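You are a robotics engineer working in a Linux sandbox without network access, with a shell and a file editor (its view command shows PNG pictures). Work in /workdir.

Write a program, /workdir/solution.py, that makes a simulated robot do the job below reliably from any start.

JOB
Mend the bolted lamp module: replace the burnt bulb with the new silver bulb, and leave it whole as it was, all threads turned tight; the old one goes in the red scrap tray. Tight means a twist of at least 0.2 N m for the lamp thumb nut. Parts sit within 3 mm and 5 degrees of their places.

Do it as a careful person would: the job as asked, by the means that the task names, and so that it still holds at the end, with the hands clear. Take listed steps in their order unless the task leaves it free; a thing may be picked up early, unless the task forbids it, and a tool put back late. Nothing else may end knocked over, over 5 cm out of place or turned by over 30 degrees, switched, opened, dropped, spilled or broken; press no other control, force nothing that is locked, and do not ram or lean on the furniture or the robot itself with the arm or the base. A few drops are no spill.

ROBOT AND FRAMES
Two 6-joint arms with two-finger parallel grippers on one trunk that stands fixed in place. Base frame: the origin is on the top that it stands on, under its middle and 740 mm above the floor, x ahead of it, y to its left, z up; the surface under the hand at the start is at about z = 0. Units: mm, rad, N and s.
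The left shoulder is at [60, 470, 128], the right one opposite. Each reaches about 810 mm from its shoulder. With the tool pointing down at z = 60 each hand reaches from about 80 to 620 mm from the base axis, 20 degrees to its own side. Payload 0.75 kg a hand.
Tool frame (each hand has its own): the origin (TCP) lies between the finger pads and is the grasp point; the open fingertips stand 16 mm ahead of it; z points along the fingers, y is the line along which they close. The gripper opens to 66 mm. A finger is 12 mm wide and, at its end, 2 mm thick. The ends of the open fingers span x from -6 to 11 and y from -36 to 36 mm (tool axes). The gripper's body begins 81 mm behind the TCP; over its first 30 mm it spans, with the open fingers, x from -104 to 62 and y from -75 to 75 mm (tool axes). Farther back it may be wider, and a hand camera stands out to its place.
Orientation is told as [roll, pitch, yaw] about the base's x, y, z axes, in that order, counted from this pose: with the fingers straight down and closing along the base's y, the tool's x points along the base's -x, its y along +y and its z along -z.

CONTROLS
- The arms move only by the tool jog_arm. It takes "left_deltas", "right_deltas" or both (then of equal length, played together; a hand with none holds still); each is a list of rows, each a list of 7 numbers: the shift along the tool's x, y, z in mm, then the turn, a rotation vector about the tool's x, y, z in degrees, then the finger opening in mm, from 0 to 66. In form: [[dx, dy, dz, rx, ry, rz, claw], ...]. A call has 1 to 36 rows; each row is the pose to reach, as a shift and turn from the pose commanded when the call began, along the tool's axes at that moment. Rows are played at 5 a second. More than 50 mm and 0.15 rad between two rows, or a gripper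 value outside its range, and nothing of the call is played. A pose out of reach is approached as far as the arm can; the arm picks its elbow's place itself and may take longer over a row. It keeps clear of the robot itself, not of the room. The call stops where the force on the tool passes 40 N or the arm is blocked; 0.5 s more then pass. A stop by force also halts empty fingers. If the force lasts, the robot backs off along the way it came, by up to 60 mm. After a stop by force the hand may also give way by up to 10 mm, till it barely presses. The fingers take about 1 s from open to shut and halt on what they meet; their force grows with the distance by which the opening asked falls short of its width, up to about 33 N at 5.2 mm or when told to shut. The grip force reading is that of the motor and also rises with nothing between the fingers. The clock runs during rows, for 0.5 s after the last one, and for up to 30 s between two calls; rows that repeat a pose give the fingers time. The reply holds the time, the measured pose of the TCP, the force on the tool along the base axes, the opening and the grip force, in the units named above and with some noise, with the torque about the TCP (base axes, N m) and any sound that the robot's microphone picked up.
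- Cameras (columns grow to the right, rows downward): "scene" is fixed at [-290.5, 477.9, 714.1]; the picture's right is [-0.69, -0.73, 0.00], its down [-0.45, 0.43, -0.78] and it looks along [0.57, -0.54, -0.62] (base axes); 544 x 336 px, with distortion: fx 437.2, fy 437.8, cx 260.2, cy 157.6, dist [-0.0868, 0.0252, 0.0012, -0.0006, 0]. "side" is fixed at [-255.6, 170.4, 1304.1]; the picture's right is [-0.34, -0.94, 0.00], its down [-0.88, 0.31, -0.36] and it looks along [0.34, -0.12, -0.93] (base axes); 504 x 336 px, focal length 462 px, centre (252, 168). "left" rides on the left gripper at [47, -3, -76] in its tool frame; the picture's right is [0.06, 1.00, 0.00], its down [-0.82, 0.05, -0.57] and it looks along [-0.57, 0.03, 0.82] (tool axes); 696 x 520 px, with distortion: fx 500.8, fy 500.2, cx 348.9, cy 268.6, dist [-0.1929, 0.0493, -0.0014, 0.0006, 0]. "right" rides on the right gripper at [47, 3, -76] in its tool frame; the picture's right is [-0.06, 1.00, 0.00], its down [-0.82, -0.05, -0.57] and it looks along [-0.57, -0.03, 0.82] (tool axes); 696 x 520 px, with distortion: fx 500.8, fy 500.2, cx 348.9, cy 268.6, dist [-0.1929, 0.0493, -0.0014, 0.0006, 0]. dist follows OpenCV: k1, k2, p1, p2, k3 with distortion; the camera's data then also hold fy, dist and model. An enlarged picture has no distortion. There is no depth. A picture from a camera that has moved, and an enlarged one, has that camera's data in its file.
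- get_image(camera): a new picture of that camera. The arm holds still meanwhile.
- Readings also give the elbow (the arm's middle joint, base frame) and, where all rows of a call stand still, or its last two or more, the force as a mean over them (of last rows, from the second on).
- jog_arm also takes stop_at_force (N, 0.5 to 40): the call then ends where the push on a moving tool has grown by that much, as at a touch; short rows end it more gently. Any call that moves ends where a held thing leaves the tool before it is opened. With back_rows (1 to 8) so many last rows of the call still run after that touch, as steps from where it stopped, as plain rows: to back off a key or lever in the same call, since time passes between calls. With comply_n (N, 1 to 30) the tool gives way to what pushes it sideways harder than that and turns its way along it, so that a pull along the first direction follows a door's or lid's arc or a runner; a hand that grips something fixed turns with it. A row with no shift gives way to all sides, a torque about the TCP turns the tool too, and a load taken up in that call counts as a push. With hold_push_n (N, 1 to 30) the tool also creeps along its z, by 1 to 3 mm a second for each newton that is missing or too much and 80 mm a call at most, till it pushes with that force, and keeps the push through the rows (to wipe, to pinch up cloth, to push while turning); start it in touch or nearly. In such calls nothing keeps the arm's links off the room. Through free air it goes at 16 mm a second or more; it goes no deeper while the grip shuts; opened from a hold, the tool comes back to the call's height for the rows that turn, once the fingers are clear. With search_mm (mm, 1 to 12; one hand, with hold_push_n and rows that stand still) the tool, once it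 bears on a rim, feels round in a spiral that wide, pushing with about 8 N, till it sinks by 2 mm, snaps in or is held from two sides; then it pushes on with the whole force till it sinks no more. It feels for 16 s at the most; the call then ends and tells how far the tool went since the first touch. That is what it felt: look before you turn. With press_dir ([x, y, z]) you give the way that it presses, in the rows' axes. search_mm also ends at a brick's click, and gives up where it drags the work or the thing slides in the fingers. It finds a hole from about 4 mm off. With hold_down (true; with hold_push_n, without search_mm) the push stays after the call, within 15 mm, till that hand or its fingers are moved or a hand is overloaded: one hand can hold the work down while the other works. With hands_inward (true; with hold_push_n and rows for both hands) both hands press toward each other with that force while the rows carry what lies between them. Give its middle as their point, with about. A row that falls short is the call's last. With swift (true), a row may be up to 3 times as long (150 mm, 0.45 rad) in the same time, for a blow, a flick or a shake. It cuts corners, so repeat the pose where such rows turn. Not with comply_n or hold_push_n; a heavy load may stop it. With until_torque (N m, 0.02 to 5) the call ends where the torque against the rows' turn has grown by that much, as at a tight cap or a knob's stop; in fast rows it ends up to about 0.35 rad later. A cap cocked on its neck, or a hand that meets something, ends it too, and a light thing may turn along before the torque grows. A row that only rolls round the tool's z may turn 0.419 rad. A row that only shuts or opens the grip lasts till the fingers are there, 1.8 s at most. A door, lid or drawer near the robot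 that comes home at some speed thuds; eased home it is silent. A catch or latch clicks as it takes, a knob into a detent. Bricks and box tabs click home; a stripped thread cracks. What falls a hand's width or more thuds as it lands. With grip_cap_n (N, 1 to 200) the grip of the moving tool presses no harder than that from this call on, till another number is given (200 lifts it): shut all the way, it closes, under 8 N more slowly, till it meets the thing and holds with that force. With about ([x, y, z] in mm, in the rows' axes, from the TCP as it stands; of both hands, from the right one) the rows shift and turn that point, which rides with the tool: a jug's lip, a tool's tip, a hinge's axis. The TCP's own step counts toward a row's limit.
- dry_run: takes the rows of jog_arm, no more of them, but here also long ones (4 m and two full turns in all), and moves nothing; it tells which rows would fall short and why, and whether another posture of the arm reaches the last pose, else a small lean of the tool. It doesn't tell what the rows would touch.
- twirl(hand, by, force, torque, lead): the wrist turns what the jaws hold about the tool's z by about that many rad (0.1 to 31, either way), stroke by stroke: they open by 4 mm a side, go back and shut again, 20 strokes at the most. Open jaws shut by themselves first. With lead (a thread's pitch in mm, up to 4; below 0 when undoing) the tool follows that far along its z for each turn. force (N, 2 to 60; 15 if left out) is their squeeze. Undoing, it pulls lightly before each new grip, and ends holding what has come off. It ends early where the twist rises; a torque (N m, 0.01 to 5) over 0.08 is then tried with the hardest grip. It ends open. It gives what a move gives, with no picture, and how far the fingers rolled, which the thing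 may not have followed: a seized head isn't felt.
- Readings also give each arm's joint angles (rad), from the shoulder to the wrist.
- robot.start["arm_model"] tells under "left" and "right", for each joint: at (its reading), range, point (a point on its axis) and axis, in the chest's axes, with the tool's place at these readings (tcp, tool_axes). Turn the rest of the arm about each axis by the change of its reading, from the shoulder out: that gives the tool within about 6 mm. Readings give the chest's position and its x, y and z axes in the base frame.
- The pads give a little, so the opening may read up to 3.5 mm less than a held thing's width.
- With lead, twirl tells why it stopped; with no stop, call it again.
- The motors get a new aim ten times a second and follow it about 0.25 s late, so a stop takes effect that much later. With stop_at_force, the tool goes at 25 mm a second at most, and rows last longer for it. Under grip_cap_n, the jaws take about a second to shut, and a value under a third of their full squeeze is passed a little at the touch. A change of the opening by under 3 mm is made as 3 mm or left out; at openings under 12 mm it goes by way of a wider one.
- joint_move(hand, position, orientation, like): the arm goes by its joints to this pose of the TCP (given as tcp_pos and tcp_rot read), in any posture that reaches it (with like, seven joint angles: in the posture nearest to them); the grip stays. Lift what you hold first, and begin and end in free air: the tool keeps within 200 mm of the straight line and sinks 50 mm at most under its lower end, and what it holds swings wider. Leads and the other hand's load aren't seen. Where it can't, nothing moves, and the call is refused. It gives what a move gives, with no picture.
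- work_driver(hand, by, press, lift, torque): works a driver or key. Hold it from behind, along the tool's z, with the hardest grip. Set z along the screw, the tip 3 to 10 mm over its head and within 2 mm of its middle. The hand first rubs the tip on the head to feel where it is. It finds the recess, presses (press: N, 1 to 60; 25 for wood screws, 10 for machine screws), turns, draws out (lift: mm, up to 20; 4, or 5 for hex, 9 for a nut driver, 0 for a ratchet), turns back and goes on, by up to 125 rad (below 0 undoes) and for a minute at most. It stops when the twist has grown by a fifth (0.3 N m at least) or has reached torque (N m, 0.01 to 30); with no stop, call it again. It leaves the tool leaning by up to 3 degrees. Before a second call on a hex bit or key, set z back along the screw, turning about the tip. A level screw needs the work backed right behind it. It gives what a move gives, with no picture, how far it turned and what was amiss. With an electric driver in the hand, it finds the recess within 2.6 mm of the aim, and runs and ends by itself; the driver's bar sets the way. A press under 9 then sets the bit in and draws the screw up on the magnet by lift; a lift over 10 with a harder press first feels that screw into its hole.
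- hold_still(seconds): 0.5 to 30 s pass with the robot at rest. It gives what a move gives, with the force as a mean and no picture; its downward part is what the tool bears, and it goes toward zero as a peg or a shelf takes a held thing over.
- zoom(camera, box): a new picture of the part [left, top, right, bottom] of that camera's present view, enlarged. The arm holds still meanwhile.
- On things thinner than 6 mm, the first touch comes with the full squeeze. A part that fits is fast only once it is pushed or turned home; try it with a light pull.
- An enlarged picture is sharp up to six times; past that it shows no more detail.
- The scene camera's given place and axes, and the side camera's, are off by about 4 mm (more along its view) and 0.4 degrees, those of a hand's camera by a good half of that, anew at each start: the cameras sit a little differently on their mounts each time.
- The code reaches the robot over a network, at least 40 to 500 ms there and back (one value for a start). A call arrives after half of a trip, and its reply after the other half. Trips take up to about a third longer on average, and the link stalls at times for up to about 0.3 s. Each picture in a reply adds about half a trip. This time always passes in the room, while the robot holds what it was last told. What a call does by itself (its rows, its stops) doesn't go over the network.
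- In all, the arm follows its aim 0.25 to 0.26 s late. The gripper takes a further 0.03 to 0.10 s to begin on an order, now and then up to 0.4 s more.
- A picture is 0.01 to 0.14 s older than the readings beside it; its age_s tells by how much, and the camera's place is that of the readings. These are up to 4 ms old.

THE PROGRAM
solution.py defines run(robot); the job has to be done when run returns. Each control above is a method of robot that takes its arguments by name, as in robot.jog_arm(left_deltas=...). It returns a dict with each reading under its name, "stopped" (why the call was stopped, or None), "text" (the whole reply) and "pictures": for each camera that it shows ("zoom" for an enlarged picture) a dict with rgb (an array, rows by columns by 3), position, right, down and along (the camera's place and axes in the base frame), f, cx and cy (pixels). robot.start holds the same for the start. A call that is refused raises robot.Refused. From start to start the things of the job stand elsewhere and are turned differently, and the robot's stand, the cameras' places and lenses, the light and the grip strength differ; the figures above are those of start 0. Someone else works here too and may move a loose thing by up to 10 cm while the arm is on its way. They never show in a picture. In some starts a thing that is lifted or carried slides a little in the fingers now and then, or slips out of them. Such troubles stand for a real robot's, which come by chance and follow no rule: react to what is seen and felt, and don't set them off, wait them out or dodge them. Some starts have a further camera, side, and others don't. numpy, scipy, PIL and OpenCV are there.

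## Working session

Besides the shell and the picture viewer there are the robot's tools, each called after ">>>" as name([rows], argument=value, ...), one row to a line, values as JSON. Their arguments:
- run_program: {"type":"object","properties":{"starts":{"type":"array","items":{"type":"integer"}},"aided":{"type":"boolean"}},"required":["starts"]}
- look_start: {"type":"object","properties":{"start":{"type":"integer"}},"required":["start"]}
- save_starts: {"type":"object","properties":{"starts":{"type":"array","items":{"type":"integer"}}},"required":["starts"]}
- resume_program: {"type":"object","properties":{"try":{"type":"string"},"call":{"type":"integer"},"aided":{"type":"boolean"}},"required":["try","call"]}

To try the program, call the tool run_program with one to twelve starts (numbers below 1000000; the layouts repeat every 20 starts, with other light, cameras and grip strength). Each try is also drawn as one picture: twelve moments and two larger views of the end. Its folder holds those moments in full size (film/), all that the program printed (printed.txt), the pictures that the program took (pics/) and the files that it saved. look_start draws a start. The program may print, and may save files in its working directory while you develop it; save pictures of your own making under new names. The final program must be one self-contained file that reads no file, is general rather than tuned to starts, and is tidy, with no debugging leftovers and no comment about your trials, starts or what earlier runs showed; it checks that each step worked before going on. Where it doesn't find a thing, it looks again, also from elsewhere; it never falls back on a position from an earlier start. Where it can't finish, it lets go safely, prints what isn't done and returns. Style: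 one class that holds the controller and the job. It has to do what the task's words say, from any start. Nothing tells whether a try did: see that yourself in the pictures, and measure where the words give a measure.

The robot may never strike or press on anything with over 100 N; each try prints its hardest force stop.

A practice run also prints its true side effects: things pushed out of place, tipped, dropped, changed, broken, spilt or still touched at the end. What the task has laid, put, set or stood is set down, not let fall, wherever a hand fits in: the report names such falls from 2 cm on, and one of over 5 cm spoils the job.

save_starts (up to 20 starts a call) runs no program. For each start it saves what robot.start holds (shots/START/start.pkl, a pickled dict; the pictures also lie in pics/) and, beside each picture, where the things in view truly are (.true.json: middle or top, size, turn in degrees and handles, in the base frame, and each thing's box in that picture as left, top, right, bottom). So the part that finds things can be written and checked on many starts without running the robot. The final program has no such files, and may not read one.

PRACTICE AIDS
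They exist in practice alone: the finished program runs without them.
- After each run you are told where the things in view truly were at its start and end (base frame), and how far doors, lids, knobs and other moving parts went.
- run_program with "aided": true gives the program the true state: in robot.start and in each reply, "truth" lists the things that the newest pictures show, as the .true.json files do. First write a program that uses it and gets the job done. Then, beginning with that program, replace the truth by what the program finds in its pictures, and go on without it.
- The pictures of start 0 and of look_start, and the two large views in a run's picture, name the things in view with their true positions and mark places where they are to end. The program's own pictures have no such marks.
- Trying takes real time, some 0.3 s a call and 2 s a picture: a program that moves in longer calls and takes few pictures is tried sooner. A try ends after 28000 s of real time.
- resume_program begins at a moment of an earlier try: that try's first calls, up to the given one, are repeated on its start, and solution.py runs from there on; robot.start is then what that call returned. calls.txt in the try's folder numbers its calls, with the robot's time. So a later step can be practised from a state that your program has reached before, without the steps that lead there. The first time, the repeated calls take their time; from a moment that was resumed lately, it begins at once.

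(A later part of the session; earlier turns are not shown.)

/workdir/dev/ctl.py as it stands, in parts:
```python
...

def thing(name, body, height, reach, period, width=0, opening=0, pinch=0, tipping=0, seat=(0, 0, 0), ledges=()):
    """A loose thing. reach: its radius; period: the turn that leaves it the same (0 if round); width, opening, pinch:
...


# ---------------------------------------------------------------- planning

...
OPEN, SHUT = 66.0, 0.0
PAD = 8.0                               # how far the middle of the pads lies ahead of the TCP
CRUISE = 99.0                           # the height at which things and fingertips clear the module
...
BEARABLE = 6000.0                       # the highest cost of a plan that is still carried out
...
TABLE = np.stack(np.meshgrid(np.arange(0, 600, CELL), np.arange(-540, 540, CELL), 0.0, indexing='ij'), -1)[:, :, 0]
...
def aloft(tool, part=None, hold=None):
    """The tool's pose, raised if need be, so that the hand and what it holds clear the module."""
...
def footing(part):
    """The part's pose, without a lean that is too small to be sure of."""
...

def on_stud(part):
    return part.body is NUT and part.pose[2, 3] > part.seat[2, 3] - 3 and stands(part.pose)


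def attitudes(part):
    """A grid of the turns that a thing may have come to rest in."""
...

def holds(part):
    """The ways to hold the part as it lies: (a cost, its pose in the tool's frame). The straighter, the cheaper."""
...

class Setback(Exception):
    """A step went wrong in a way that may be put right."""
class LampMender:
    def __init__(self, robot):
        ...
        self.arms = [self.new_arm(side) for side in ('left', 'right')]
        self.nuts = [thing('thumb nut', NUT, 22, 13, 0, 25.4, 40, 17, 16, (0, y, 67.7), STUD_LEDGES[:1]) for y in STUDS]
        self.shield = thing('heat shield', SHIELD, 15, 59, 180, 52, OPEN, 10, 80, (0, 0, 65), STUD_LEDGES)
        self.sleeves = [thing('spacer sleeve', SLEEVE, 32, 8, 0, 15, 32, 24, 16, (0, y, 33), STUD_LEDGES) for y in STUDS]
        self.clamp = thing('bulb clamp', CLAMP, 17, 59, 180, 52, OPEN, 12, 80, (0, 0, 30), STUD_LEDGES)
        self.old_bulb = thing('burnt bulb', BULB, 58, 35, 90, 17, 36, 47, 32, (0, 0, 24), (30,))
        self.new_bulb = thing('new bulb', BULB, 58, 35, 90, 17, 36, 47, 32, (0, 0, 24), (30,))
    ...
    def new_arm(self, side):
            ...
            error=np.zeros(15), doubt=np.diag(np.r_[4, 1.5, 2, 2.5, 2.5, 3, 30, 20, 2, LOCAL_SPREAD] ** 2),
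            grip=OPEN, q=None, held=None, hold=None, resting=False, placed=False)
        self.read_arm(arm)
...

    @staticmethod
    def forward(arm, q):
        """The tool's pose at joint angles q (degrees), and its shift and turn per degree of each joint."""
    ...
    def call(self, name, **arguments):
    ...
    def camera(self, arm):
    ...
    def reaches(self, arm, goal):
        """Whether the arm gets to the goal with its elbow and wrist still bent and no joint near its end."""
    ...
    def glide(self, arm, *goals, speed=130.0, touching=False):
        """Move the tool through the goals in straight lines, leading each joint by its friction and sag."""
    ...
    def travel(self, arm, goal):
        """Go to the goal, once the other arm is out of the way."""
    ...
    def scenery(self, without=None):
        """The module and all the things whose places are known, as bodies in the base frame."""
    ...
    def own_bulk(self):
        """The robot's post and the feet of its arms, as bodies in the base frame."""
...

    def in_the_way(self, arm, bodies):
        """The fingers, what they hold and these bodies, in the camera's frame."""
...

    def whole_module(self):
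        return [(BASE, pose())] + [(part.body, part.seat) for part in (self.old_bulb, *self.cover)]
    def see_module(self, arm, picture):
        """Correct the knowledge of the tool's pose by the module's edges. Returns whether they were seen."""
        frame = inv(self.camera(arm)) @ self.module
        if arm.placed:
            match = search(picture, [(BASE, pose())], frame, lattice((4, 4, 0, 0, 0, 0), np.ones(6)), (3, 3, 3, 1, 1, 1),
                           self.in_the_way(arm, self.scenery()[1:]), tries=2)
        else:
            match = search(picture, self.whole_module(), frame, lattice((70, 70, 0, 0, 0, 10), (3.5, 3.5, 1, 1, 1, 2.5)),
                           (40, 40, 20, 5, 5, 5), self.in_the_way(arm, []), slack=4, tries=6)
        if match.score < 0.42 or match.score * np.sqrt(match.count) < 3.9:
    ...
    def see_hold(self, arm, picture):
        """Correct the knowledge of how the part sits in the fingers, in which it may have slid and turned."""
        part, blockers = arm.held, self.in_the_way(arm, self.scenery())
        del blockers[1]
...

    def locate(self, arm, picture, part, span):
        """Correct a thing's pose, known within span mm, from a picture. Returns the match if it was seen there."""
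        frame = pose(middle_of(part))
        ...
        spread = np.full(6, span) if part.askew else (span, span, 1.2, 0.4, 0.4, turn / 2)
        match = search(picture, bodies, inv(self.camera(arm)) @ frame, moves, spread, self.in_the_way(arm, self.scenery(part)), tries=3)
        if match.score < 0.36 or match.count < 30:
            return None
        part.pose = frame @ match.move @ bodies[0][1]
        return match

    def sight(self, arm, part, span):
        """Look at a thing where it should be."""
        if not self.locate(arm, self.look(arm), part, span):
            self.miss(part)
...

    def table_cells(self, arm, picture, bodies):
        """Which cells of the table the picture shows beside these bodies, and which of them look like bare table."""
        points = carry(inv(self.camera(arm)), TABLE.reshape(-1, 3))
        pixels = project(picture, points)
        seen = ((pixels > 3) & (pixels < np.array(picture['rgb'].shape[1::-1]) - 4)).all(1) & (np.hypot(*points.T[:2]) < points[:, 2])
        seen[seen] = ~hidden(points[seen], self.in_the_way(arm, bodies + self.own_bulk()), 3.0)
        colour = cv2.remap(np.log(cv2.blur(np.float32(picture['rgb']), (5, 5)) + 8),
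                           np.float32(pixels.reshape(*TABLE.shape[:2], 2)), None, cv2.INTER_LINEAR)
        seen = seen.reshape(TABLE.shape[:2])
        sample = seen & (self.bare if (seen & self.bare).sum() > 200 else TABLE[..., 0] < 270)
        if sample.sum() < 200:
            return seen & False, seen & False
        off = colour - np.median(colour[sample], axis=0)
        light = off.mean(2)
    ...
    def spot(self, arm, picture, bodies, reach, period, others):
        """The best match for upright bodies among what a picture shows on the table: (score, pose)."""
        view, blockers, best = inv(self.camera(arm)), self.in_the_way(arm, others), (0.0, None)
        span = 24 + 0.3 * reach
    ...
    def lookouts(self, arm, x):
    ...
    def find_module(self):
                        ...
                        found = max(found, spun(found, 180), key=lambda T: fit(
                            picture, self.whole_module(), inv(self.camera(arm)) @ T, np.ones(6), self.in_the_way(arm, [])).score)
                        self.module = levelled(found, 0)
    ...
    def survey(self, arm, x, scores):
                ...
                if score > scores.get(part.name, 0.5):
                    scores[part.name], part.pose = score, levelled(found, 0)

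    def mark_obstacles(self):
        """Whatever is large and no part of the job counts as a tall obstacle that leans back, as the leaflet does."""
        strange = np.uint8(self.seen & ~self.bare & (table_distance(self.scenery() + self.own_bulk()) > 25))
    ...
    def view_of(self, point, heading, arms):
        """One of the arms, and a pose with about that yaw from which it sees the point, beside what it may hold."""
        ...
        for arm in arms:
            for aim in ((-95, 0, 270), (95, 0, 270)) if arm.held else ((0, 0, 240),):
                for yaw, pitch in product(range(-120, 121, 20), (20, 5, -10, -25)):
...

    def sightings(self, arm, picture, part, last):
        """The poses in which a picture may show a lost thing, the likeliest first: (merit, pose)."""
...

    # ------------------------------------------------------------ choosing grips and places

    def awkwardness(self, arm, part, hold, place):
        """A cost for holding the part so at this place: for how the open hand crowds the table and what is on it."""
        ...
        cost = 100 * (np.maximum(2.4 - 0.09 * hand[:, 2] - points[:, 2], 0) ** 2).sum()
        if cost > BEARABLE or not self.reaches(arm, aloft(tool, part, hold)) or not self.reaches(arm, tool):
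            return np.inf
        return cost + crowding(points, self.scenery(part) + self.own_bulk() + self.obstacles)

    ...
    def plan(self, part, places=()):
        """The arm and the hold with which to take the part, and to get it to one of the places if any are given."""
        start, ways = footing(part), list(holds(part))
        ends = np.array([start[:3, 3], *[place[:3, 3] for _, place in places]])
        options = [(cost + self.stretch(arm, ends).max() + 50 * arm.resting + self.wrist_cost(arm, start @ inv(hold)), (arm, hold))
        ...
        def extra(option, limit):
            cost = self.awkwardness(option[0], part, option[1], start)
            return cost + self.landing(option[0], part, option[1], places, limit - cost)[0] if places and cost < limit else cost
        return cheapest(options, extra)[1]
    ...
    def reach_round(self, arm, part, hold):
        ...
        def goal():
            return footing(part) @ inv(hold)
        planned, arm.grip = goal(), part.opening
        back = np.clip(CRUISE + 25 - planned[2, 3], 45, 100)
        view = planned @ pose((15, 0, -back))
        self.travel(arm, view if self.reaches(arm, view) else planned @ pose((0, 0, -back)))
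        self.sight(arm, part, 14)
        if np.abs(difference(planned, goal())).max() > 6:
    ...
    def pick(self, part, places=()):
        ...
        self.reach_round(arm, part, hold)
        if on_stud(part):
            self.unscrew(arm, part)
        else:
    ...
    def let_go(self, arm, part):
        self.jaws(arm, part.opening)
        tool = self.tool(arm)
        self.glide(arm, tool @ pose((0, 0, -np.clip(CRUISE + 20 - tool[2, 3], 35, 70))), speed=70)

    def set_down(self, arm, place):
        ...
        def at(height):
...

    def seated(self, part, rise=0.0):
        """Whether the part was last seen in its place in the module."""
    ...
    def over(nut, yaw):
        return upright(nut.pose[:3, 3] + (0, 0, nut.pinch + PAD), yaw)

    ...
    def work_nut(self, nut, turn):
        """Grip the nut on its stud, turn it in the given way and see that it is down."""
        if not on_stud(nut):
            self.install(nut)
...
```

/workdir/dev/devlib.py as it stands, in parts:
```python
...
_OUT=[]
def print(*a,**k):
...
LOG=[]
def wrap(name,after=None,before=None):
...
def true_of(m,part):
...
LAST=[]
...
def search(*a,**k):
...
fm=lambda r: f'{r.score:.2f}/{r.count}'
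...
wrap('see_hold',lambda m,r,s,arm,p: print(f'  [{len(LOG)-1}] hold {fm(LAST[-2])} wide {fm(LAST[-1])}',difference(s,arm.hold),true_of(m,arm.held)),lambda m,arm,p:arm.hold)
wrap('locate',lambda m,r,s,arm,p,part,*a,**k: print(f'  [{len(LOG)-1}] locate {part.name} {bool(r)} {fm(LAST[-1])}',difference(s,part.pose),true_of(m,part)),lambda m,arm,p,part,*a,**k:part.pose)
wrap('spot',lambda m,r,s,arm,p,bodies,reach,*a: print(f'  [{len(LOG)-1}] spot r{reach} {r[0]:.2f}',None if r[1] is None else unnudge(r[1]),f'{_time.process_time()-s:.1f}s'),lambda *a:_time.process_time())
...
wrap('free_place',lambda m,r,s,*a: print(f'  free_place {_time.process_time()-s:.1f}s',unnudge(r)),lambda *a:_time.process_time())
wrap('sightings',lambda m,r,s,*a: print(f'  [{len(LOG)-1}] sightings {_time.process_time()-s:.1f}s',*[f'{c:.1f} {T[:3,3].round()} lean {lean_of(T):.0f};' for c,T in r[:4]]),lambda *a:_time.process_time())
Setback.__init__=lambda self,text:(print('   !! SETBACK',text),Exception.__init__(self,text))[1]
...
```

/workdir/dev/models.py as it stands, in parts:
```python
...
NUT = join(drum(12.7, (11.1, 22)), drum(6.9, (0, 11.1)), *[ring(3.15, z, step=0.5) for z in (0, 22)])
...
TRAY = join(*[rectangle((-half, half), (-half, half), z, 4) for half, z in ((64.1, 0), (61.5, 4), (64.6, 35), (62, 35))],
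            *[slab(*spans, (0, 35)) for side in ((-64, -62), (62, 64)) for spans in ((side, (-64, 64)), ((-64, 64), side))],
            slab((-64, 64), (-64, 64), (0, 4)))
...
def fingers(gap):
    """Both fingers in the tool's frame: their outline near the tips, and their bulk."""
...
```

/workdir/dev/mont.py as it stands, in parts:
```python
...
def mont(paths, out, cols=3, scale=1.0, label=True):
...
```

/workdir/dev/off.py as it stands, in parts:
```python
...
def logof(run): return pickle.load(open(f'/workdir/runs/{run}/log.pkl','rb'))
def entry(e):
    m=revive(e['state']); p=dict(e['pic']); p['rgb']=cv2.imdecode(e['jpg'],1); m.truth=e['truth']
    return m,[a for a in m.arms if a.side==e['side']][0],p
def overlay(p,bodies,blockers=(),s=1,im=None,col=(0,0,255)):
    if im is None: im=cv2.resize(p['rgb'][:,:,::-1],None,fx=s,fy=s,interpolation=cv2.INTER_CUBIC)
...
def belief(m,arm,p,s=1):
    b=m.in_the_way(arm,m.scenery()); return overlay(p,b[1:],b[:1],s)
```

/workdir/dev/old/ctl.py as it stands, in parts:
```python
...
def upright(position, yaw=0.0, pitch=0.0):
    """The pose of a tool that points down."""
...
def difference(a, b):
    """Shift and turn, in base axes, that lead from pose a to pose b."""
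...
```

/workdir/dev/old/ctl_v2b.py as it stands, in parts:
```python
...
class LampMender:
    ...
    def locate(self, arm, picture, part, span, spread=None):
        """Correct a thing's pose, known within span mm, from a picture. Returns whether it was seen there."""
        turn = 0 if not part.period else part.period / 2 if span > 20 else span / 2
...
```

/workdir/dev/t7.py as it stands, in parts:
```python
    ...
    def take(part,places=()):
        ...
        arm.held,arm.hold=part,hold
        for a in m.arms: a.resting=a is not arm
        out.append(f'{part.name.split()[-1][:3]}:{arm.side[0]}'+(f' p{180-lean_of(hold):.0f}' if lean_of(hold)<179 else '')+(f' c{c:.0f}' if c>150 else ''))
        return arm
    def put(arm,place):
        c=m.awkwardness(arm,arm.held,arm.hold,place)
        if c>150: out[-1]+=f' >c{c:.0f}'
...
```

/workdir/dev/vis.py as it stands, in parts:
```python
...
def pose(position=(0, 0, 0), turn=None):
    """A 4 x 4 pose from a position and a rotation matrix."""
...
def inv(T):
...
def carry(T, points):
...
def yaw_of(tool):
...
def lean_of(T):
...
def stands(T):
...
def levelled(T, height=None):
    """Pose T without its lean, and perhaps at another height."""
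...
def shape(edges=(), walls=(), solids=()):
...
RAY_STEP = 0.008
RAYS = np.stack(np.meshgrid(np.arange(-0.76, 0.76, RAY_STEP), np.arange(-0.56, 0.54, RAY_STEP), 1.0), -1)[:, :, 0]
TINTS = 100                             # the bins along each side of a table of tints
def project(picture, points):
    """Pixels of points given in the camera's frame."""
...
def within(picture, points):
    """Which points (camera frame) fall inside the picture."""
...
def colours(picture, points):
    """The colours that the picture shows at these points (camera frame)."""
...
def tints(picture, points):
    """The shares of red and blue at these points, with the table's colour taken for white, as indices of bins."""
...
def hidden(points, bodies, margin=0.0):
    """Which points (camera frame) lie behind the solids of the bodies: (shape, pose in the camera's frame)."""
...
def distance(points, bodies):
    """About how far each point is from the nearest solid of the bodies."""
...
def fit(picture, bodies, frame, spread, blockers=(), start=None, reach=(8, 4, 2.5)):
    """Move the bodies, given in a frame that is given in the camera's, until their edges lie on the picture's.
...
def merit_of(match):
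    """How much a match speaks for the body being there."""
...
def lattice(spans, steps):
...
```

```bash
cd /workdir/dev; python3 - <<'E'
c=open('ctl.py').read()
def rep(a,b,n=1):
    global c
    assert c.count(a)>=1,a
    if n: assert c.count(a)==n,(a,c.count(a))
    c=c.replace(a,b)
def between(a,b,new):
    global c
    i=c.index(a); j=c.index(b,i); c=c[:i]+new+c[j:]

between('def thing(','# ---------------------------------------------------------------- planning','''def thing(name, body, height, reach, period, width=0, opening=0, pinches=(), tipping=0, seat=(0, 0, 0), ledges=()):
    """A loose thing, and what is known of it.

    reach: its radius; period: the turn that leaves it the same (0 if round); width, opening: how wide it is where it is
    gripped and how wide the fingers come; pinches: the heights at which they may grip, the best first; tipping: the lean
    from which it falls back on its foot; seat: its place in the module; ledges: where it may catch on its way in.
    """
    return SimpleNamespace(name=name, body=body, height=height, reach=reach, period=period, width=width, opening=opening,
                           pinches=pinches, tipping=tipping, seat=pose(seat), ledges=ledges, pose=None, lost=False,
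                           askew=False, palette=np.zeros((TINTS, TINTS)), attempts=[])


''')
rep("25.4, 40, 17, 16,","25.4, 40, (17, 13), 16,")
rep("52, OPEN, 10, 80,","52, OPEN, (10, 5, 1.5), 80,")
rep("15, 32, 24, 16,","15, 32, (24,), 16,")
rep("52, OPEN, 12, 80,","52, OPEN, (12, 7, 2), 80,")
rep("17, 36, 47, 32,","17, 36, (47,), 32,",2)
rep("nut.pinch + PAD","nut.pinches[0] + PAD")
between('def on_stud(part):','def attitudes','''def in_the_way(picture, bodies):
    """The fingers, what they hold and these bodies, in the frame of the camera that took the picture."""
    return picture['hand'] + [(body, picture['view'] @ T) for body, T in bodies]


def likeness(picture, part, points):
    """How well (0 to 1) the picture's colours at these points go with those that were seen on the part."""
    palette = cv2.GaussianBlur(part.palette, (0, 0), 1.2)
    return np.minimum(palette / (0.15 * palette.max()), 1)[tints(picture, points)]


''')
between('def holds(part):','class Setback','''def holds(part, straight):
    """The ways to hold the part as it lies: (a cost, its pose in the tool's frame). The straighter, the cheaper."""
    T = footing(part)
    if stands(T):
        level, pitches, grips = -yaw_of(T), [0] if straight else range(-40, 41, 8), [(part.pinches[0], 0)]
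    else:
        level, pitches, grips = np.degrees(np.arctan2(T[2, 1], T[2, 0])), range(-180, 180, 5), product(part.pinches, (0, 4))
    for (pinch, shallow), spin, pitch in product(grips, (-90, 90) if part.period == 180 else level + np.arange(0, 360, 15), pitches):
        tool = upright((0, 0, pinch), spin, pitch) @ pose((0, 0, -PAD - shallow))
        if (T @ tool)[2, 2] < -0.57 and abs((T @ tool)[2, 1]) < 0.6:
            yield 10 * (abs(pitch) + shallow + part.pinches[0] - pinch) + 300 * abs((T @ tool)[2, 1]), inv(tool)


def stand_off(tool):
    """The tool's pose drawn back along its fingers, to where it sees what lies between them from clear above."""
    return tool @ pose((0, 0, -np.clip(CRUISE + 25 - tool[2, 3], 45, 100 * tool[2, 2] ** 2 + 20)))


''')
rep("grip=OPEN, q=None,","table_colour=np.ones(3), grip=OPEN, q=None,")
between('    def in_the_way(self, arm, bodies):','    def whole_module','''    def label(self, arm, picture):
        """Note on a new picture what is known of its camera's pose, of the hand in it and of the table's colour."""
        held = [(arm.held.body, inv(arm.mount) @ arm.hold)] if arm.held else []
        picture.update(view=inv(self.camera(arm)), hand=[(fingers(round(arm.gap)), inv(arm.mount)), *held], table=arm.table_colour)
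        return picture

    def snap(self, arm):
        return self.label(arm, self.call('get_image', camera=arm.side)['pictures'][arm.side])

    def look(self, arm):
        """A new picture, from which the pose of a held part and that of the tool are corrected."""
        picture = self.snap(arm)
        if arm.held:
            self.see_hold(arm, picture)
        if self.module is not None:
            self.see_module(arm, self.label(arm, picture))
        return self.label(arm, picture)

''')
rep("frame = inv(self.camera(arm)) @ self.module","frame = picture['view'] @ self.module")
rep("self.in_the_way(arm, self.scenery()[1:])","in_the_way(picture, self.scenery()[1:])")
rep("(40, 40, 20, 5, 5, 5), self.in_the_way(arm, []),","(40, 40, 20, 5, 5, 5), picture['hand'],")
rep("arm.held, self.in_the_way(arm, self.scenery())","arm.held, in_the_way(picture, self.scenery())")
rep("def locate(self, arm, picture, part, span):","def locate(self, picture, part, span):")
rep("""        match = search(picture, bodies, inv(self.camera(arm)) @ frame, moves, spread, self.in_the_way(arm, self.scenery(part)), tries=3)
        if match.score < 0.36 or match.count < 30:
            return None
        part.pose = frame @ match.move @ bodies[0][1]
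        return match
""","""        match = search(picture, bodies, picture['view'] @ frame, moves, spread, in_the_way(picture, self.scenery(part)), tries=3)
        if match.score < 0.36 or match.count < 30:
            return False
        part.pose = frame @ match.move @ bodies[0][1]
        np.add.at(part.palette, tints(picture, match.inner), 1 / match.count)
        return True
""")
rep("""Returns the match if it was seen there.""","""Returns whether it was seen there.""")
rep("self.locate(arm, self.look(arm), part, span)","self.locate(self.look(arm), part, span)")
between('    def table_cells(self','    @staticmethod\n    def blobs','''    def table_cells(self, arm, picture, bodies):
        """Which cells of the table the picture shows beside these bodies, and which of them look like bare table."""
        points = carry(picture['view'], TABLE)
        seen, colour = within(picture, points), colours(picture, points)
        seen[seen] = ~hidden(points[seen], in_the_way(picture, bodies + self.own_bulk()), 3.0)
        sample = seen & (self.bare if (seen & self.bare).sum() > 200 else TABLE[..., 0] < 270)
        if sample.sum() >= 200:
            arm.table_colour = picture['table'] = np.median(colour[sample], axis=0)
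        off = np.log(colour / arm.table_colour)
        light = off.mean(2)
        return seen, seen & (np.linalg.norm(off - light[..., None], axis=2) < 0.07) & (light > -0.6)

''')
rep("view, blockers, best = inv(self.camera(arm)), self.in_the_way(arm, others), (0.0, None)","view, blockers, best = picture['view'], in_the_way(picture, others), (0.0, None)")
rep("inv(self.camera(arm)) @ T, np.ones(6), self.in_the_way(arm, [])).score)","picture['view'] @ T, np.ones(6), picture['hand']).score)")
rep("""                    scores[part.name], part.pose = score, levelled(found, 0)
""","""                    scores[part.name], part.pose = score, levelled(found, 0)
                    self.locate(picture, part, 2)
                    part.pose = levelled(part.pose, 0)
""")
rep("if arm.held else ((0, 0, 240),):","if arm.held else ((0, -55, 240),):")
between('    def sightings(self','    # ------------------------------------------------------------ choosing grips','''    def likely_places(self, picture, part):
        """Where, on the table or on something known, the picture shows the colours of a lost thing; the likeliest first."""
        far, others = 900 * RAYS.reshape(-1, 3), self.scenery(part)
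        like = likeness(picture, part, far) * within(picture, far) * (np.hypot(*(np.transpose(tints(picture, far)) - TINTS // 3).T) > 1.5)
        like *= ~hidden(far, in_the_way(picture, self.obstacles + self.own_bulk()), 1.0)
        like *= 1 - 0.6 * hidden(far, in_the_way(picture, others), 1.0)
        size = (part.reach + part.height / 2) / 500 / RAY_STEP
        like, places = cv2.GaussianBlur(like.reshape(RAYS.shape[:2]), (0, 0), size / 2), []
        for _ in range(7):
            row, column = np.unravel_index(np.argmax(like), like.shape)
            if like[row, column] < 0.1:
                break
            cv2.circle(like, (int(column), int(row)), round(1.3 * size), 0, -1)
            line = carry(inv(picture['view']), RAYS[row, column] * np.arange(40, 700, 2)[:, None])
            room = np.minimum(line[:, 2], distance(line, others))
            near, hit = np.argmax(room < max(8, 0.4 * part.reach)), np.argmax(room < 0) - 5
            places += [line[k] for k in ((hit, near) if hit - near > 10 else (hit,)) if k > 0]
        return places

    def may_rest(self, part, T):
        """Whether the part can lie in this pose: in touch with the table or with something on it, but not inside it."""
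        others, points = self.scenery(part) + self.obstacles, carry(T, part.body['edges'][:, :3])
        room = np.minimum(distance(points, others), points[:, 2] + 8)
        props = distance(np.vstack([carry(B, body['edges'][:, :3]) for body, B in others]), [(part.body, T)])
        return np.mean(room < -3) < 0.1 and min(room.min(), points[:, 2].min(), props.min()) < 12

    def sightings(self, picture, part):
        """The poses in which a picture may show a lost thing, the likeliest first: (match, pose)."""
        view, blockers, found = picture['view'], in_the_way(picture, self.scenery(part)), []
        centre = pose((0, 0, -part.height / 2))
        for place in self.likely_places(picture, part):
            frames = [view @ pose(place, turn) @ centre for turn in attitudes(part)]
            for _, T in scan(picture, part.body, frames, 8 + 0.6 * part.reach)[:12]:
                match = fit(picture, [(part.body, centre)], T @ inv(centre), np.full(6, 20), blockers, reach=(10, 6, 4, 2.5, 2.5))
                T = inv(view) @ T @ inv(centre) @ match.move @ centre
                if match.score > 0.42 and likeness(picture, part, match.inner).mean() > 0.4 and self.may_rest(part, T):
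                    found.append((match, T))
        distinct = []
        for match, T in sorted(found, key=lambda pair: -merit_of(pair[0])):
            if all(np.linalg.norm((T - other)[:3] @ (0, 0, 15, 1)) + np.linalg.norm((T - other)[:3, 3]) > 8 for _, other in distinct):
                distinct.append((match, T))
        return distinct[:6]

    def confirm(self, part, T, first, second):
        """Check a pose that was seen in the first picture by the second: (how well it fits both, the pose corrected)."""
        frame = pose(carry(T, (0, 0, part.height / 2)), first['view'][:3, :3].T)
        bodies, others = [(part.body, inv(frame) @ T)], self.scenery(part)
        match = search(second, bodies, second['view'] @ frame, lattice((3, 3, 24, 0, 0, 0), (1.5, 1.5, 1.5, 1, 1, 1)),
                       (2, 2, 12, 6, 6, 6), in_the_way(second, others), tries=3)
        frame = frame @ match.move
        again = fit(first, bodies, first['view'] @ frame, (2, 2, 0.5, 1, 1, 1), in_the_way(first, others))
        if min(match.score, again.score) < 0.45 or likeness(second, part, match.inner).mean() < 0.4:
            return 0.0, T
        return merit_of(match) + merit_of(again), frame @ bodies[0][1]

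    def hunt(self, part):
        """Find a thing that has fallen or was moved, however it lies now, and make sure of it from a second side."""
        last, part.askew, best = part.pose[:3, 3] * (1, 1, 0), part.body is not TRAY, (0.0, None)
        aimed = (self.view_of(last + (x, y, 10), heading, self.arms) for x, y, heading in
                 ((0, 0, 0), (0, 70, -80), (0, -70, 80), (-70, 0, 0), (70, 0, 0), (0, 150, 0), (0, -150, 0)))
        wide = ((arm, view) for x in (200, 260, 150) for arm in self.arms for view in self.lookouts(arm, x))
        for count, (arm, view) in enumerate(filter(None, chain(aimed, wide))):
            self.travel(arm, view)
            picture = self.look(arm)
            sightings = self.sightings(picture, part)
            other = sightings and self.view_of(sightings[0][1][:3, 3], yaw_of(view) - 90 * np.sign(yaw_of(view) + arm.sign), self.arms)
            if other:
                self.travel(*other)
                second = self.look(other[0])
                best = max(best, *[self.confirm(part, T, picture, second) for _, T in sightings], key=lambda pair: pair[0])
            if best[0] > max(1, 6 - 0.5 * count):
                part.pose, part.lost = best[1], False
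                return
        raise RuntimeError(f'the {part.name} was not found')

''')
rep("""        if cost > BEARABLE or not self.reaches(arm, aloft(tool, part, hold)) or not self.reaches(arm, tool):
            return np.inf
""","""        if cost > BEARABLE or not all(self.reaches(arm, T) for T in (aloft(stand_off(tool)), aloft(tool, part, hold), tool)):
            return np.inf
""")
rep("""        start, ways = footing(part), list(holds(part))
""","""        start, ways = footing(part), list(holds(part, self.on_stud(part)))
""")
rep("""            cost = self.awkwardness(option[0], part, option[1], start)
""","""            cost = self.awkwardness(option[0], part, option[1], start) + 150 * sum(
                side == option[0].side and np.abs(difference(tool, start @ inv(option[1]))).max() < 10 for side, tool in part.attempts)
""")
between("        planned, arm.grip = goal(), part.opening","        self.sight(arm, part, 14)","""        planned, arm.grip = goal(), part.opening
        part.attempts.append((arm.side, planned))
        view = stand_off(planned) @ pose((15, 0, 0))
        self.travel(arm, view if self.reaches(arm, aloft(view)) else stand_off(planned))
""")
rep("""        if on_stud(part):
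            self.unscrew""","""        if self.on_stud(part):
            self.unscrew""")
rep("""        tool = self.tool(arm)
        self.glide(arm, tool @ pose((0, 0, -np.clip(CRUISE + 20 - tool[2, 3], 35, 70))), speed=70)
""","""        part.attempts = []
        self.glide(arm, stand_off(self.tool(arm)), speed=70)
""")
rep("""    def seated(self, part, rise=0.0):""","""    def on_stud(self, part):
        off = inv(self.module @ part.seat) @ part.pose
        return part.body is NUT and np.hypot(*off[:2, 3]) < 3 and abs(off[2, 3]) < 12 and stands(off)

    def seated(self, part, rise=0.0):""")
rep("if not on_stud(nut):","if not self.on_stud(nut):")
open('ctl.py','w').write(c)
d=open('devlib.py').read()
d=d.replace("wrap('locate',lambda m,r,s,arm,p,part,*a,**k:","wrap('locate',lambda m,r,s,p,part,*a,**k:").replace("lambda m,arm,p,part,*a,**k:part.pose)","lambda m,p,part,*a,**k:part.pose)")
d=d.replace("""*[f'{c:.1f} {T[:3,3].round()} lean {lean_of(T):.0f};' for c,T in r[:4]]),lambda *a:_time.process_time())""","""*[f'{fm(c)} {T[:3,3].round()} lean {lean_of(T):.0f};' for c,T in r[:3]],'TRUE',true_of(m,a[1]).split('true')[-1]),lambda *a:_time.process_time())
wrap('confirm',lambda m,r,s,*a: r[0] and print(f'  [{len(LOG)-1}] confirm {r[0]:.1f} {fm(LAST[-1])}',r[1][:3,3].round(),f'lean {lean_of(r[1]):.0f}'))""")
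open('devlib.py','w').write(d)
o=open('off.py').read()
o=o.replace("""    return m,[a for a in m.arms if a.side==e['side']][0],p
""","""    for a in m.arms:
        if not hasattr(a,'table_colour'): a.table_colour=np.ones(3)
    a=[a for a in m.arms if a.side==e['side']][0]
    return m,a,m.label(a,p)
""").replace("m.in_the_way(arm,m.scenery())","in_the_way(p,m.scenery())")
open('off.py','w').write(o)
E
grep -n "RECOVER\|sightings" ../runs/024*/out.txt ../runs/022*/out.txt | cut -c1-150 | head -70
```

```text
../runs/024_start11/out.txt:41:== checkpoint RECOVER thumb nut call 100 t 219.5
../runs/024_start11/out.txt:43:  [15] sightings 1.6s 4.2 [179.  -6.  65.] lean 63; 4.0 [206.  -5. 108.] lean 116; 3.8 [175. -13.  71.] lean 67; 3.3 [2
../runs/024_start11/out.txt:57:== checkpoint RECOVER thumb nut call 106 t 237.0
../runs/024_start11/out.txt:59:  [18] sightings 1.7s 5.4 [224.  -4.  68.] lean 0; 3.8 [178. -18.  68.] lean 68; 3.5 [184. -12.  56.] lean 65; 3.4 [207
../runs/024_start11/out.txt:76:== checkpoint RECOVER thumb nut call 140 t 305.5
../runs/024_start11/out.txt:78:  [22] sightings 2.0s 5.6 [231.  -7.  31.] lean 103; 4.4 [197.  -9.  31.] lean 77; 4.2 [198. -16.  26.] lean 77; 4.2 [1
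../runs/024_start11/out.txt:92:== checkpoint RECOVER thumb nut call 146 t 325.0
../runs/024_start11/out.txt:94:  [25] sightings 1.9s 5.6 [231.  -8.  32.] lean 103; 4.4 [198.  -9.  26.] lean 77; 4.0 [198. -18.  28.] lean 77; 3.9 [2
../runs/024_start11/out.txt:108:== checkpoint RECOVER thumb nut call 152 t 344.6
../runs/024_start11/out.txt:110:  [28] sightings 1.6s 3.8 [198. -19.  28.] lean 77; 3.7 [231.  -8.  32.] lean 105; 3.4 [219. -17.  34.] lean 103; 3.3 
../runs/024_start12/out.txt:66:== checkpoint RECOVER thumb nut call 170 t 349.2
../runs/024_start12/out.txt:68:  [22] sightings 2.4s 6.3 [185.  51.  -2.] lean 1; 5.5 [193.  53.  -6.] lean 19; 4.4 [171. 181.  35.] lean 101; 3.5 [15
../runs/024_start12/out.txt:109:== checkpoint RECOVER heat shield call 201 t 415.8
../runs/024_start12/out.txt:111:  [33] sightings 37.1s 10.9 [128. 140.   3.] lean 6; 2.1 [151. 120.  36.] lean 57; 1.4 [242. 140.  40.] lean 130; 1.4 
../runs/024_start12/out.txt:169:== checkpoint RECOVER spacer sleeve call 247 t 530.5
../runs/024_start12/out.txt:171:  [50] sightings 1.9s 5.7 [165.  96.  34.] lean 72; 5.7 [164. 126.  44.] lean 108; 5.6 [166. 129.  44.] lean 55; 5.1 [
../runs/024_start12/out.txt:223:== checkpoint RECOVER spacer sleeve call 268 t 576.0
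../runs/024_start12/out.txt:225:  [60] sightings 1.6s 5.1 [174. 126.  38.] lean 91; 5.1 [175.  94.  37.] lean 89; 3.9 [178. 100.  49.] lean 63; 3.6 [1
../runs/024_start18/out.txt:67:== checkpoint RECOVER thumb nut call 167 t 418.9
../runs/024_start18/out.txt:69:  [22] sightings 0.8s 4.0 [249. 106.  28.] lean 106; 2.9 [257. 103.  40.] lean 108; 1.7 [203.  85.  29.] lean 39; 1.5 [
../runs/024_start4/out.txt:41:== checkpoint RECOVER thumb nut call 98 t 209.6
../runs/024_start4/out.txt:43:  [15] sightings 1.8s 6.1 [222. 135.  13.] lean 90; 3.7 [216. 156.   2.] lean 92; 3.2 [216.  92.  53.] lean 92; 3.1 [216
../runs/024_start4/out.txt:89:== checkpoint RECOVER thumb nut call 192 t 394.3
../runs/024_start4/out.txt:91:  [26] sightings 2.4s 6.6 [ 202. -151.   21.] lean 180; 3.8 [ 219. -213.    7.] lean 75; 2.8 [ 198. -152.   14.] lean 15
../runs/024_start4/out.txt:107:== checkpoint RECOVER thumb nut call 200 t 411.8
../runs/024_start4/out.txt:109:  [30] sightings 1.0s 3.7 [ 216. -211.   13.] lean 73; 3.0 [ 131. -236.   10.] lean 107; 2.0 [ 222. -231.   22.] lean 1
../runs/024_start4/out.txt:129:== checkpoint RECOVER thumb nut call 208 t 431.9
../runs/024_start4/out.txt:131:  [34] sightings 1.1s 3.3 [ 195. -295.   66.] lean 63; 3.0 [ 245. -227.   16.] lean 102; 2.9 [ 243. -230.   27.] lean 1
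../runs/024_start4/out.txt:145:== checkpoint RECOVER thumb nut call 214 t 447.0
../runs/024_start4/out.txt:147:  [37] sightings 1.5s 3.5 [ 140. -314.   40.] lean 68; 3.1 [ 244. -287.   25.] lean 103; 3.0 [ 141. -335.   48.] lean 1
../runs/024_start4/out.txt:161:== checkpoint RECOVER thumb nut call 220 t 463.2
../runs/024_start4/out.txt:163:  [40] sightings 1.5s 5.2 [ 123. -330.    8.] lean 77; 3.0 [ 220. -262.   18.] lean 71; 2.8 [ 220. -331.   19.] lean 71
../runs/024_start4/out.txt:177:== checkpoint RECOVER thumb nut call 226 t 478.9
../runs/024_start4/out.txt:179:  [43] sightings 1.4s 3.8 [ 129. -324.   30.] lean 75; 3.6 [ 186. -327.   16.] lean 75; 3.5 [ 136. -359.   23.] lean 10
../runs/022_start18/out.txt:139:== checkpoint RECOVER bulb clamp call 238 t 573.8
../runs/022_start18/out.txt:141:  [45] sightings 35.3s 7.9 [253. 154.  30.] lean 0; 7.9 [253. 154.  30.] lean 0; 7.9 [253. 154.  30.] lean 0; 7.9 [253
../runs/022_start18/out.txt:172:== checkpoint RECOVER burnt bulb call 264 t 666.3
../runs/022_start18/out.txt:174:  [55] sightings 11.4s 4.6 [254. 153.  24.] lean 0; 4.5 [254. 153.  24.] lean 0; 4.4 [254. 153.  24.] lean 0; 4.3 [198
../runs/022_start18/out.txt:191:== checkpoint RECOVER scrap tray call 277 t 709.4
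../runs/022_start18/out.txt:193:  [61] sightings 0.6s 7.5 [ 267. -137.   -1.] lean 1; 7.5 [ 267. -137.   -1.] lean 1; 7.5 [ 267. -137.   -1.] lean 1; 
../runs/022_start18/out.txt:201:== checkpoint RECOVER scrap tray call 285 t 738.0
../runs/022_start18/out.txt:203:  [64] sightings 0.6s 8.1 [ 267. -137.   -1.] lean 0; 7.8 [ 267. -137.   -1.] lean 0; 7.8 [ 267. -137.   -1.] lean 0; 
../runs/022_start18/out.txt:211:== checkpoint RECOVER scrap tray call 293 t 766.6
../runs/022_start18/out.txt:213:  [67] sightings 0.6s 8.2 [ 267. -137.   -1.] lean 0; 8.2 [ 267. -137.   -1.] lean 0; 8.2 [ 267. -137.   -1.] lean 0; 
../runs/022_start18/out.txt:221:== checkpoint RECOVER scrap tray call 301 t 795.4
../runs/022_start18/out.txt:223:  [70] sightings 0.6s 7.4 [ 267. -137.   -1.] lean 0; 7.4 [ 267. -137.   -1.] lean 0; 7.4 [ 267. -137.   -1.] lean 0; 
../runs/022_start18/out.txt:231:== checkpoint RECOVER scrap tray call 309 t 823.9
../runs/022_start18/out.txt:233:  [73] sightings 0.6s 7.4 [ 267. -137.   -1.] lean 0; 7.4 [ 267. -137.   -1.] lean 0; 7.3 [ 267. -137.   -1.] lean 0; 
../runs/022_start18/out.txt:241:== checkpoint RECOVER scrap tray call 317 t 852.5
../runs/022_start18/out.txt:243:  [76] sightings 0.6s 7.4 [ 267. -137.   -1.] lean 0; 7.4 [ 267. -137.   -1.] lean 0; 7.4 [ 267. -137.   -1.] lean 0; 
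../runs/022_start18/out.txt:251:== checkpoint RECOVER scrap tray call 325 t 881.0
../runs/022_start18/out.txt:253:  [79] sightings 0.7s 7.7 [ 267. -137.   -1.] lean 0; 7.6 [ 267. -137.   -1.] lean 0; 7.6 [ 267. -137.   -1.] lean 0; 
../runs/022_start18/out.txt:261:== checkpoint RECOVER scrap tray call 333 t 909.5
../runs/022_start18/out.txt:263:  [82] sightings 0.6s 7.6 [ 267. -137.   -1.] lean 0; 7.3 [ 267. -137.   -1.] lean 0; 7.3 [ 267. -137.   -1.] lean 0; 
../runs/022_start8/out.txt:195:== checkpoint RECOVER bulb clamp call 281 t 526.6
../runs/022_start8/out.txt:197:  [63] sightings 22.5s 10.4 [205. -85.  -3.] lean 2; 10.3 [205. -85.  -3.] lean 2; 10.3 [205. -85.  -3.] lean 2; 10.3 [
```

```bash
cd /workdir/dev; cat > t8.py <<'E'
# offline hunt test on logged pictures: run idx...
from off import *
import re,io
def quiet(f,*a):
    o=_OUT[0]; _OUT[0]=io.StringIO()
    try: return f(*a)
    finally: _OUT[0]=o
def prep(e,tc,pal):
    m,a,p=entry(e)
    for k,t in enumerate(m.things):
        if not hasattr(t,'palette'): t.palette=pal.setdefault(k,np.zeros((TINTS,TINTS)))
    if a.side in tc: a.table_colour=tc[a.side]
    if m.module is not None and a.placed: quiet(m.see_module,a,m.label(a,p))
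    return m,a,m.label(a,p)
def load(run,idx):
    L=logof(run); tc={}; pal={}
    txt=open(f'/workdir/runs/{run}/out.txt').read()
    for i in sorted({int(i) for i in re.findall(r'\[(\d+)\] spot r92',txt)}):
        m,a,p=entry(L[i]); m.table_cells(a,p,[]); tc[a.side]=a.table_colour
    m,a,p=entry(L[idx]); k=[k for k,t in enumerate(m.things) if t.lost][0]; name=m.things[k].name
    for i in [int(i) for i in re.findall(r'\[(\d+)\] (?:locate %s True|spot r%d 0\.[5-9])'%(name,m.things[k].reach),txt) if int(i)<idx][-6:]:
        m,a,p=prep(L[i],tc,pal)
        if m.things[k].pose is None: m.things[k].pose=entry(L[idx])[0].things[k].pose
        quiet(m.locate,p,m.things[k],8)
    return L,tc,pal,k
if __name__=='__main__':
  ims=[]
  for arg in sys.argv[1:]:
    run,idx=arg.split(':'); idx=int(idx)
    L,tc,pal,k=load(run,idx)
    m,a,p=prep(L[idx],tc,pal); part=m.things[k]
    far=900*RAYS
    like=likeness(p,part,far)*within(p,far)
    pl=m.likely_places(p,part)
    print(arg,part.name,len(pl),np.array(pl[:4]).round().tolist())
    S=m.sightings(p,part)
    im=overlay(p,[(part.body,p['view']@S[0][1])] if S else [])
    for q in pl: cv2.circle(im,tuple(int(x) for x in project(p,carry(p['view'],q))),5,(255,0,255),2)
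    ims+=[im,cv2.cvtColor(cv2.resize(np.uint8(like*255),(696,520)),cv2.COLOR_GRAY2BGR)]
    m2,a2,p2=prep(L[idx+1],tc,pal)
    for mt,T in S: m.confirm(part,T,p,p2)
  mont(ims,'/workdir/view/m.png',4,.6)
E
python3 t8.py 024_start11:15 024_start11:22 024_start12:22 024_start12:50 024_start12:60 024_start18:22 024_start4:15 024_start4:26
```

```text
Traceback (most recent call last):
  File "/workdir/dev/t8.py", line 30, in <module>
    L,tc,pal,k=load(run,idx)
               ~~~~^^^^^^^^^
  File "/workdir/dev/t8.py", line 22, in load
    m,a,p=prep(L[i],tc,pal)
          ~~~~^^^^^^^^^^^^^
  File "/workdir/dev/t8.py", line 13, in prep
    if m.module is not None and a.placed: quiet(m.see_module,a,m.label(a,p))
                                          ~~~~~^^^^^^^^^^^^^^^^^^^^^^^^^^^^^
  File "/workdir/dev/t8.py", line 5, in quiet
    o=_OUT[0]; _OUT[0]=io.StringIO()
      ^^^^
NameError: name '_OUT' is not defined
```

View /workdir/view/m.png

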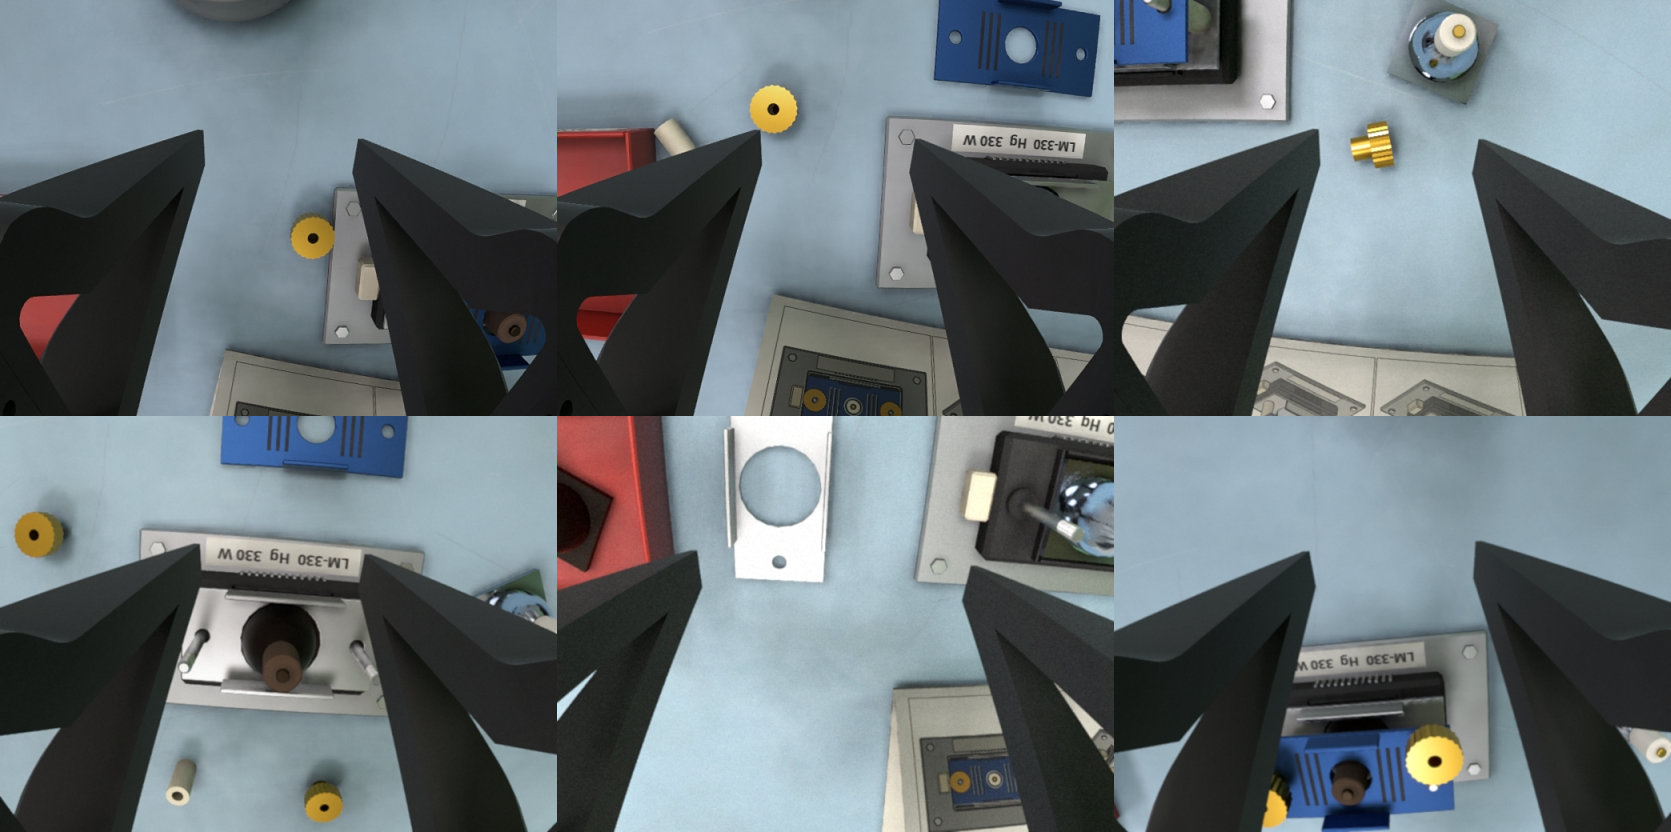

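```bash
cd /workdir/dev; sed -i 's/^import re,io/import re,io\nfrom off import _OUT/' t8.py; python3 t8.py 024_start11:15 024_start11:22 024_start12:22 024_start12:50 024_start12:60 024_start18:22 024_start4:15 024_start4:26 2>&1 | sed 's/  */ /g' | cut -c1-220
```

```text
024_start11:15 thumb nut 1 [[217.0, -3.0, 75.0]]
 [-1] sightings 1.1s 0.58/80 [255. -0. 45.] lean 34; TRUE [229.0, -7.0, 79.0] 50.0 0
024_start11:22 thumb nut 7 [[212.0, 12.0, 15.0], [211.0, -3.0, 23.0], [210.0, -26.0, 22.0], [225.0, 19.0, 14.0]]
 [-1] sightings 3.3s 0.70/99 [199. -9. 22.] lean 77; 0.66/116 [197. -9. 31.] lean 77; 0.65/108 [197. -19. 30.] lean 77; TRUE [250.0, -28.0, 80.0] 21.0 90
 [-1] confirm 2.5 0.47/31 [203. -11. 10.] lean 85
 [-1] confirm 3.0 0.51/35 [203. -11. 10.] lean 83
024_start12:22 thumb nut 6 [[188.0, 52.0, 8.0], [172.0, 53.0, 8.0], [203.0, 61.0, 8.0], [180.0, 38.0, 10.0]]
 [-1] sightings 3.6s 0.85/134 [185. 51. -2.] lean 1; 0.82/115 [193. 53. -6.] lean 19; 0.56/138 [183. 51. 25.] lean 162; TRUE [172.0, 51.0, 11.0] 49.0 0
 [-1] confirm 12.6 0.85/133 [184. 51. -2.] lean 1
 [-1] confirm 12.6 0.84/132 [185. 51. -2.] lean 2
024_start12:50 spacer sleeve 7 [[173.0, -61.0, 10.0], [180.0, -50.0, 8.0], [165.0, 164.0, 16.0], [166.0, 147.0, 15.0]]
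 [-1] sightings 3.5s 0.81/149 [166. 149. 16.] lean 55; 0.82/135 [167. 102. 14.] lean 72; 0.81/132 [166. 132. 24.] lean 108; TRUE [166.0, -57.0, 7.0] -53.0 90
 [-1] confirm 6.5 0.53/169 [164. 104. 38.] lean 80
 [-1] confirm 5.6 0.51/162 [164. 97. 41.] lean 84
 [-1] confirm 8.8 0.68/136 [195. -59. -8.] lean 76
 [-1] confirm 6.1 0.57/151 [164. 135. 37.] lean 87
024_start12:60 spacer sleeve 7 [[174.0, 116.0, 26.0], [175.0, 102.0, 22.0], [183.0, 112.0, 41.0], [204.0, 109.0, 52.0]]
 [-1] sightings 3.0s 0.72/149 [174. 126. 38.] lean 91; 0.72/150 [175. 94. 37.] lean 89; 0.65/133 [191. 129. 39.] lean 91; TRUE [112.0, 277.0, 16.0] -106.0 0
024_start18:22 thumb nut 5 [[171.0, 130.0, 8.0], [249.0, 87.0, 29.0], [178.0, 145.0, 9.0], [170.0, 115.0, 9.0]]
 [-1] sightings 2.6s 0.78/68 [249. 106. 28.] lean 106; 0.76/59 [244. 83. 29.] lean 71; 0.61/93 [248. 74. 19.] lean 71; TRUE [175.0, 127.0, 11.0] -139.0 63
024_start4:15 thumb nut 7 [[221.0, 147.0, 10.0], [206.0, 148.0, 10.0], [191.0, 33.0, 16.0], [193.0, -6.0, 16.0]]
 [-1] sightings 3.1s 0.81/139 [222. 135. 13.] lean 90; 0.60/153 [216. 156. 2.] lean 92; 0.54/138 [215. 156. 11.] lean 88; TRUE [217.0, 135.0, 12.0] 13.0 90
 [-1] confirm 11.3 0.73/148 [222. 135. 12.] lean 90
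 [-1] confirm 5.5 0.56/154 [214. 152. 2.] lean 80
 [-1] confirm 5.8 0.57/153 [217. 153. 8.] lean 79
024_start4:26 thumb nut 6 [[203.0, -152.0, 9.0], [186.0, -153.0, 9.0], [195.0, -137.0, 9.0], [200.0, -167.0, 9.0]]
 [-1] sightings 3.6s 0.78/192 [ 202. -151. 21.] lean 180; 0.56/154 [ 201. -151. 12.] lean 160; 0.50/162 [ 191. -152. 23.] lean 146; TRUE 
 [-1] confirm 13.0 0.78/178 [ 202. -151. 21.] lean 180
 [-1] confirm 13.0 0.78/176 [ 202. -151. 21.] lean 180
```

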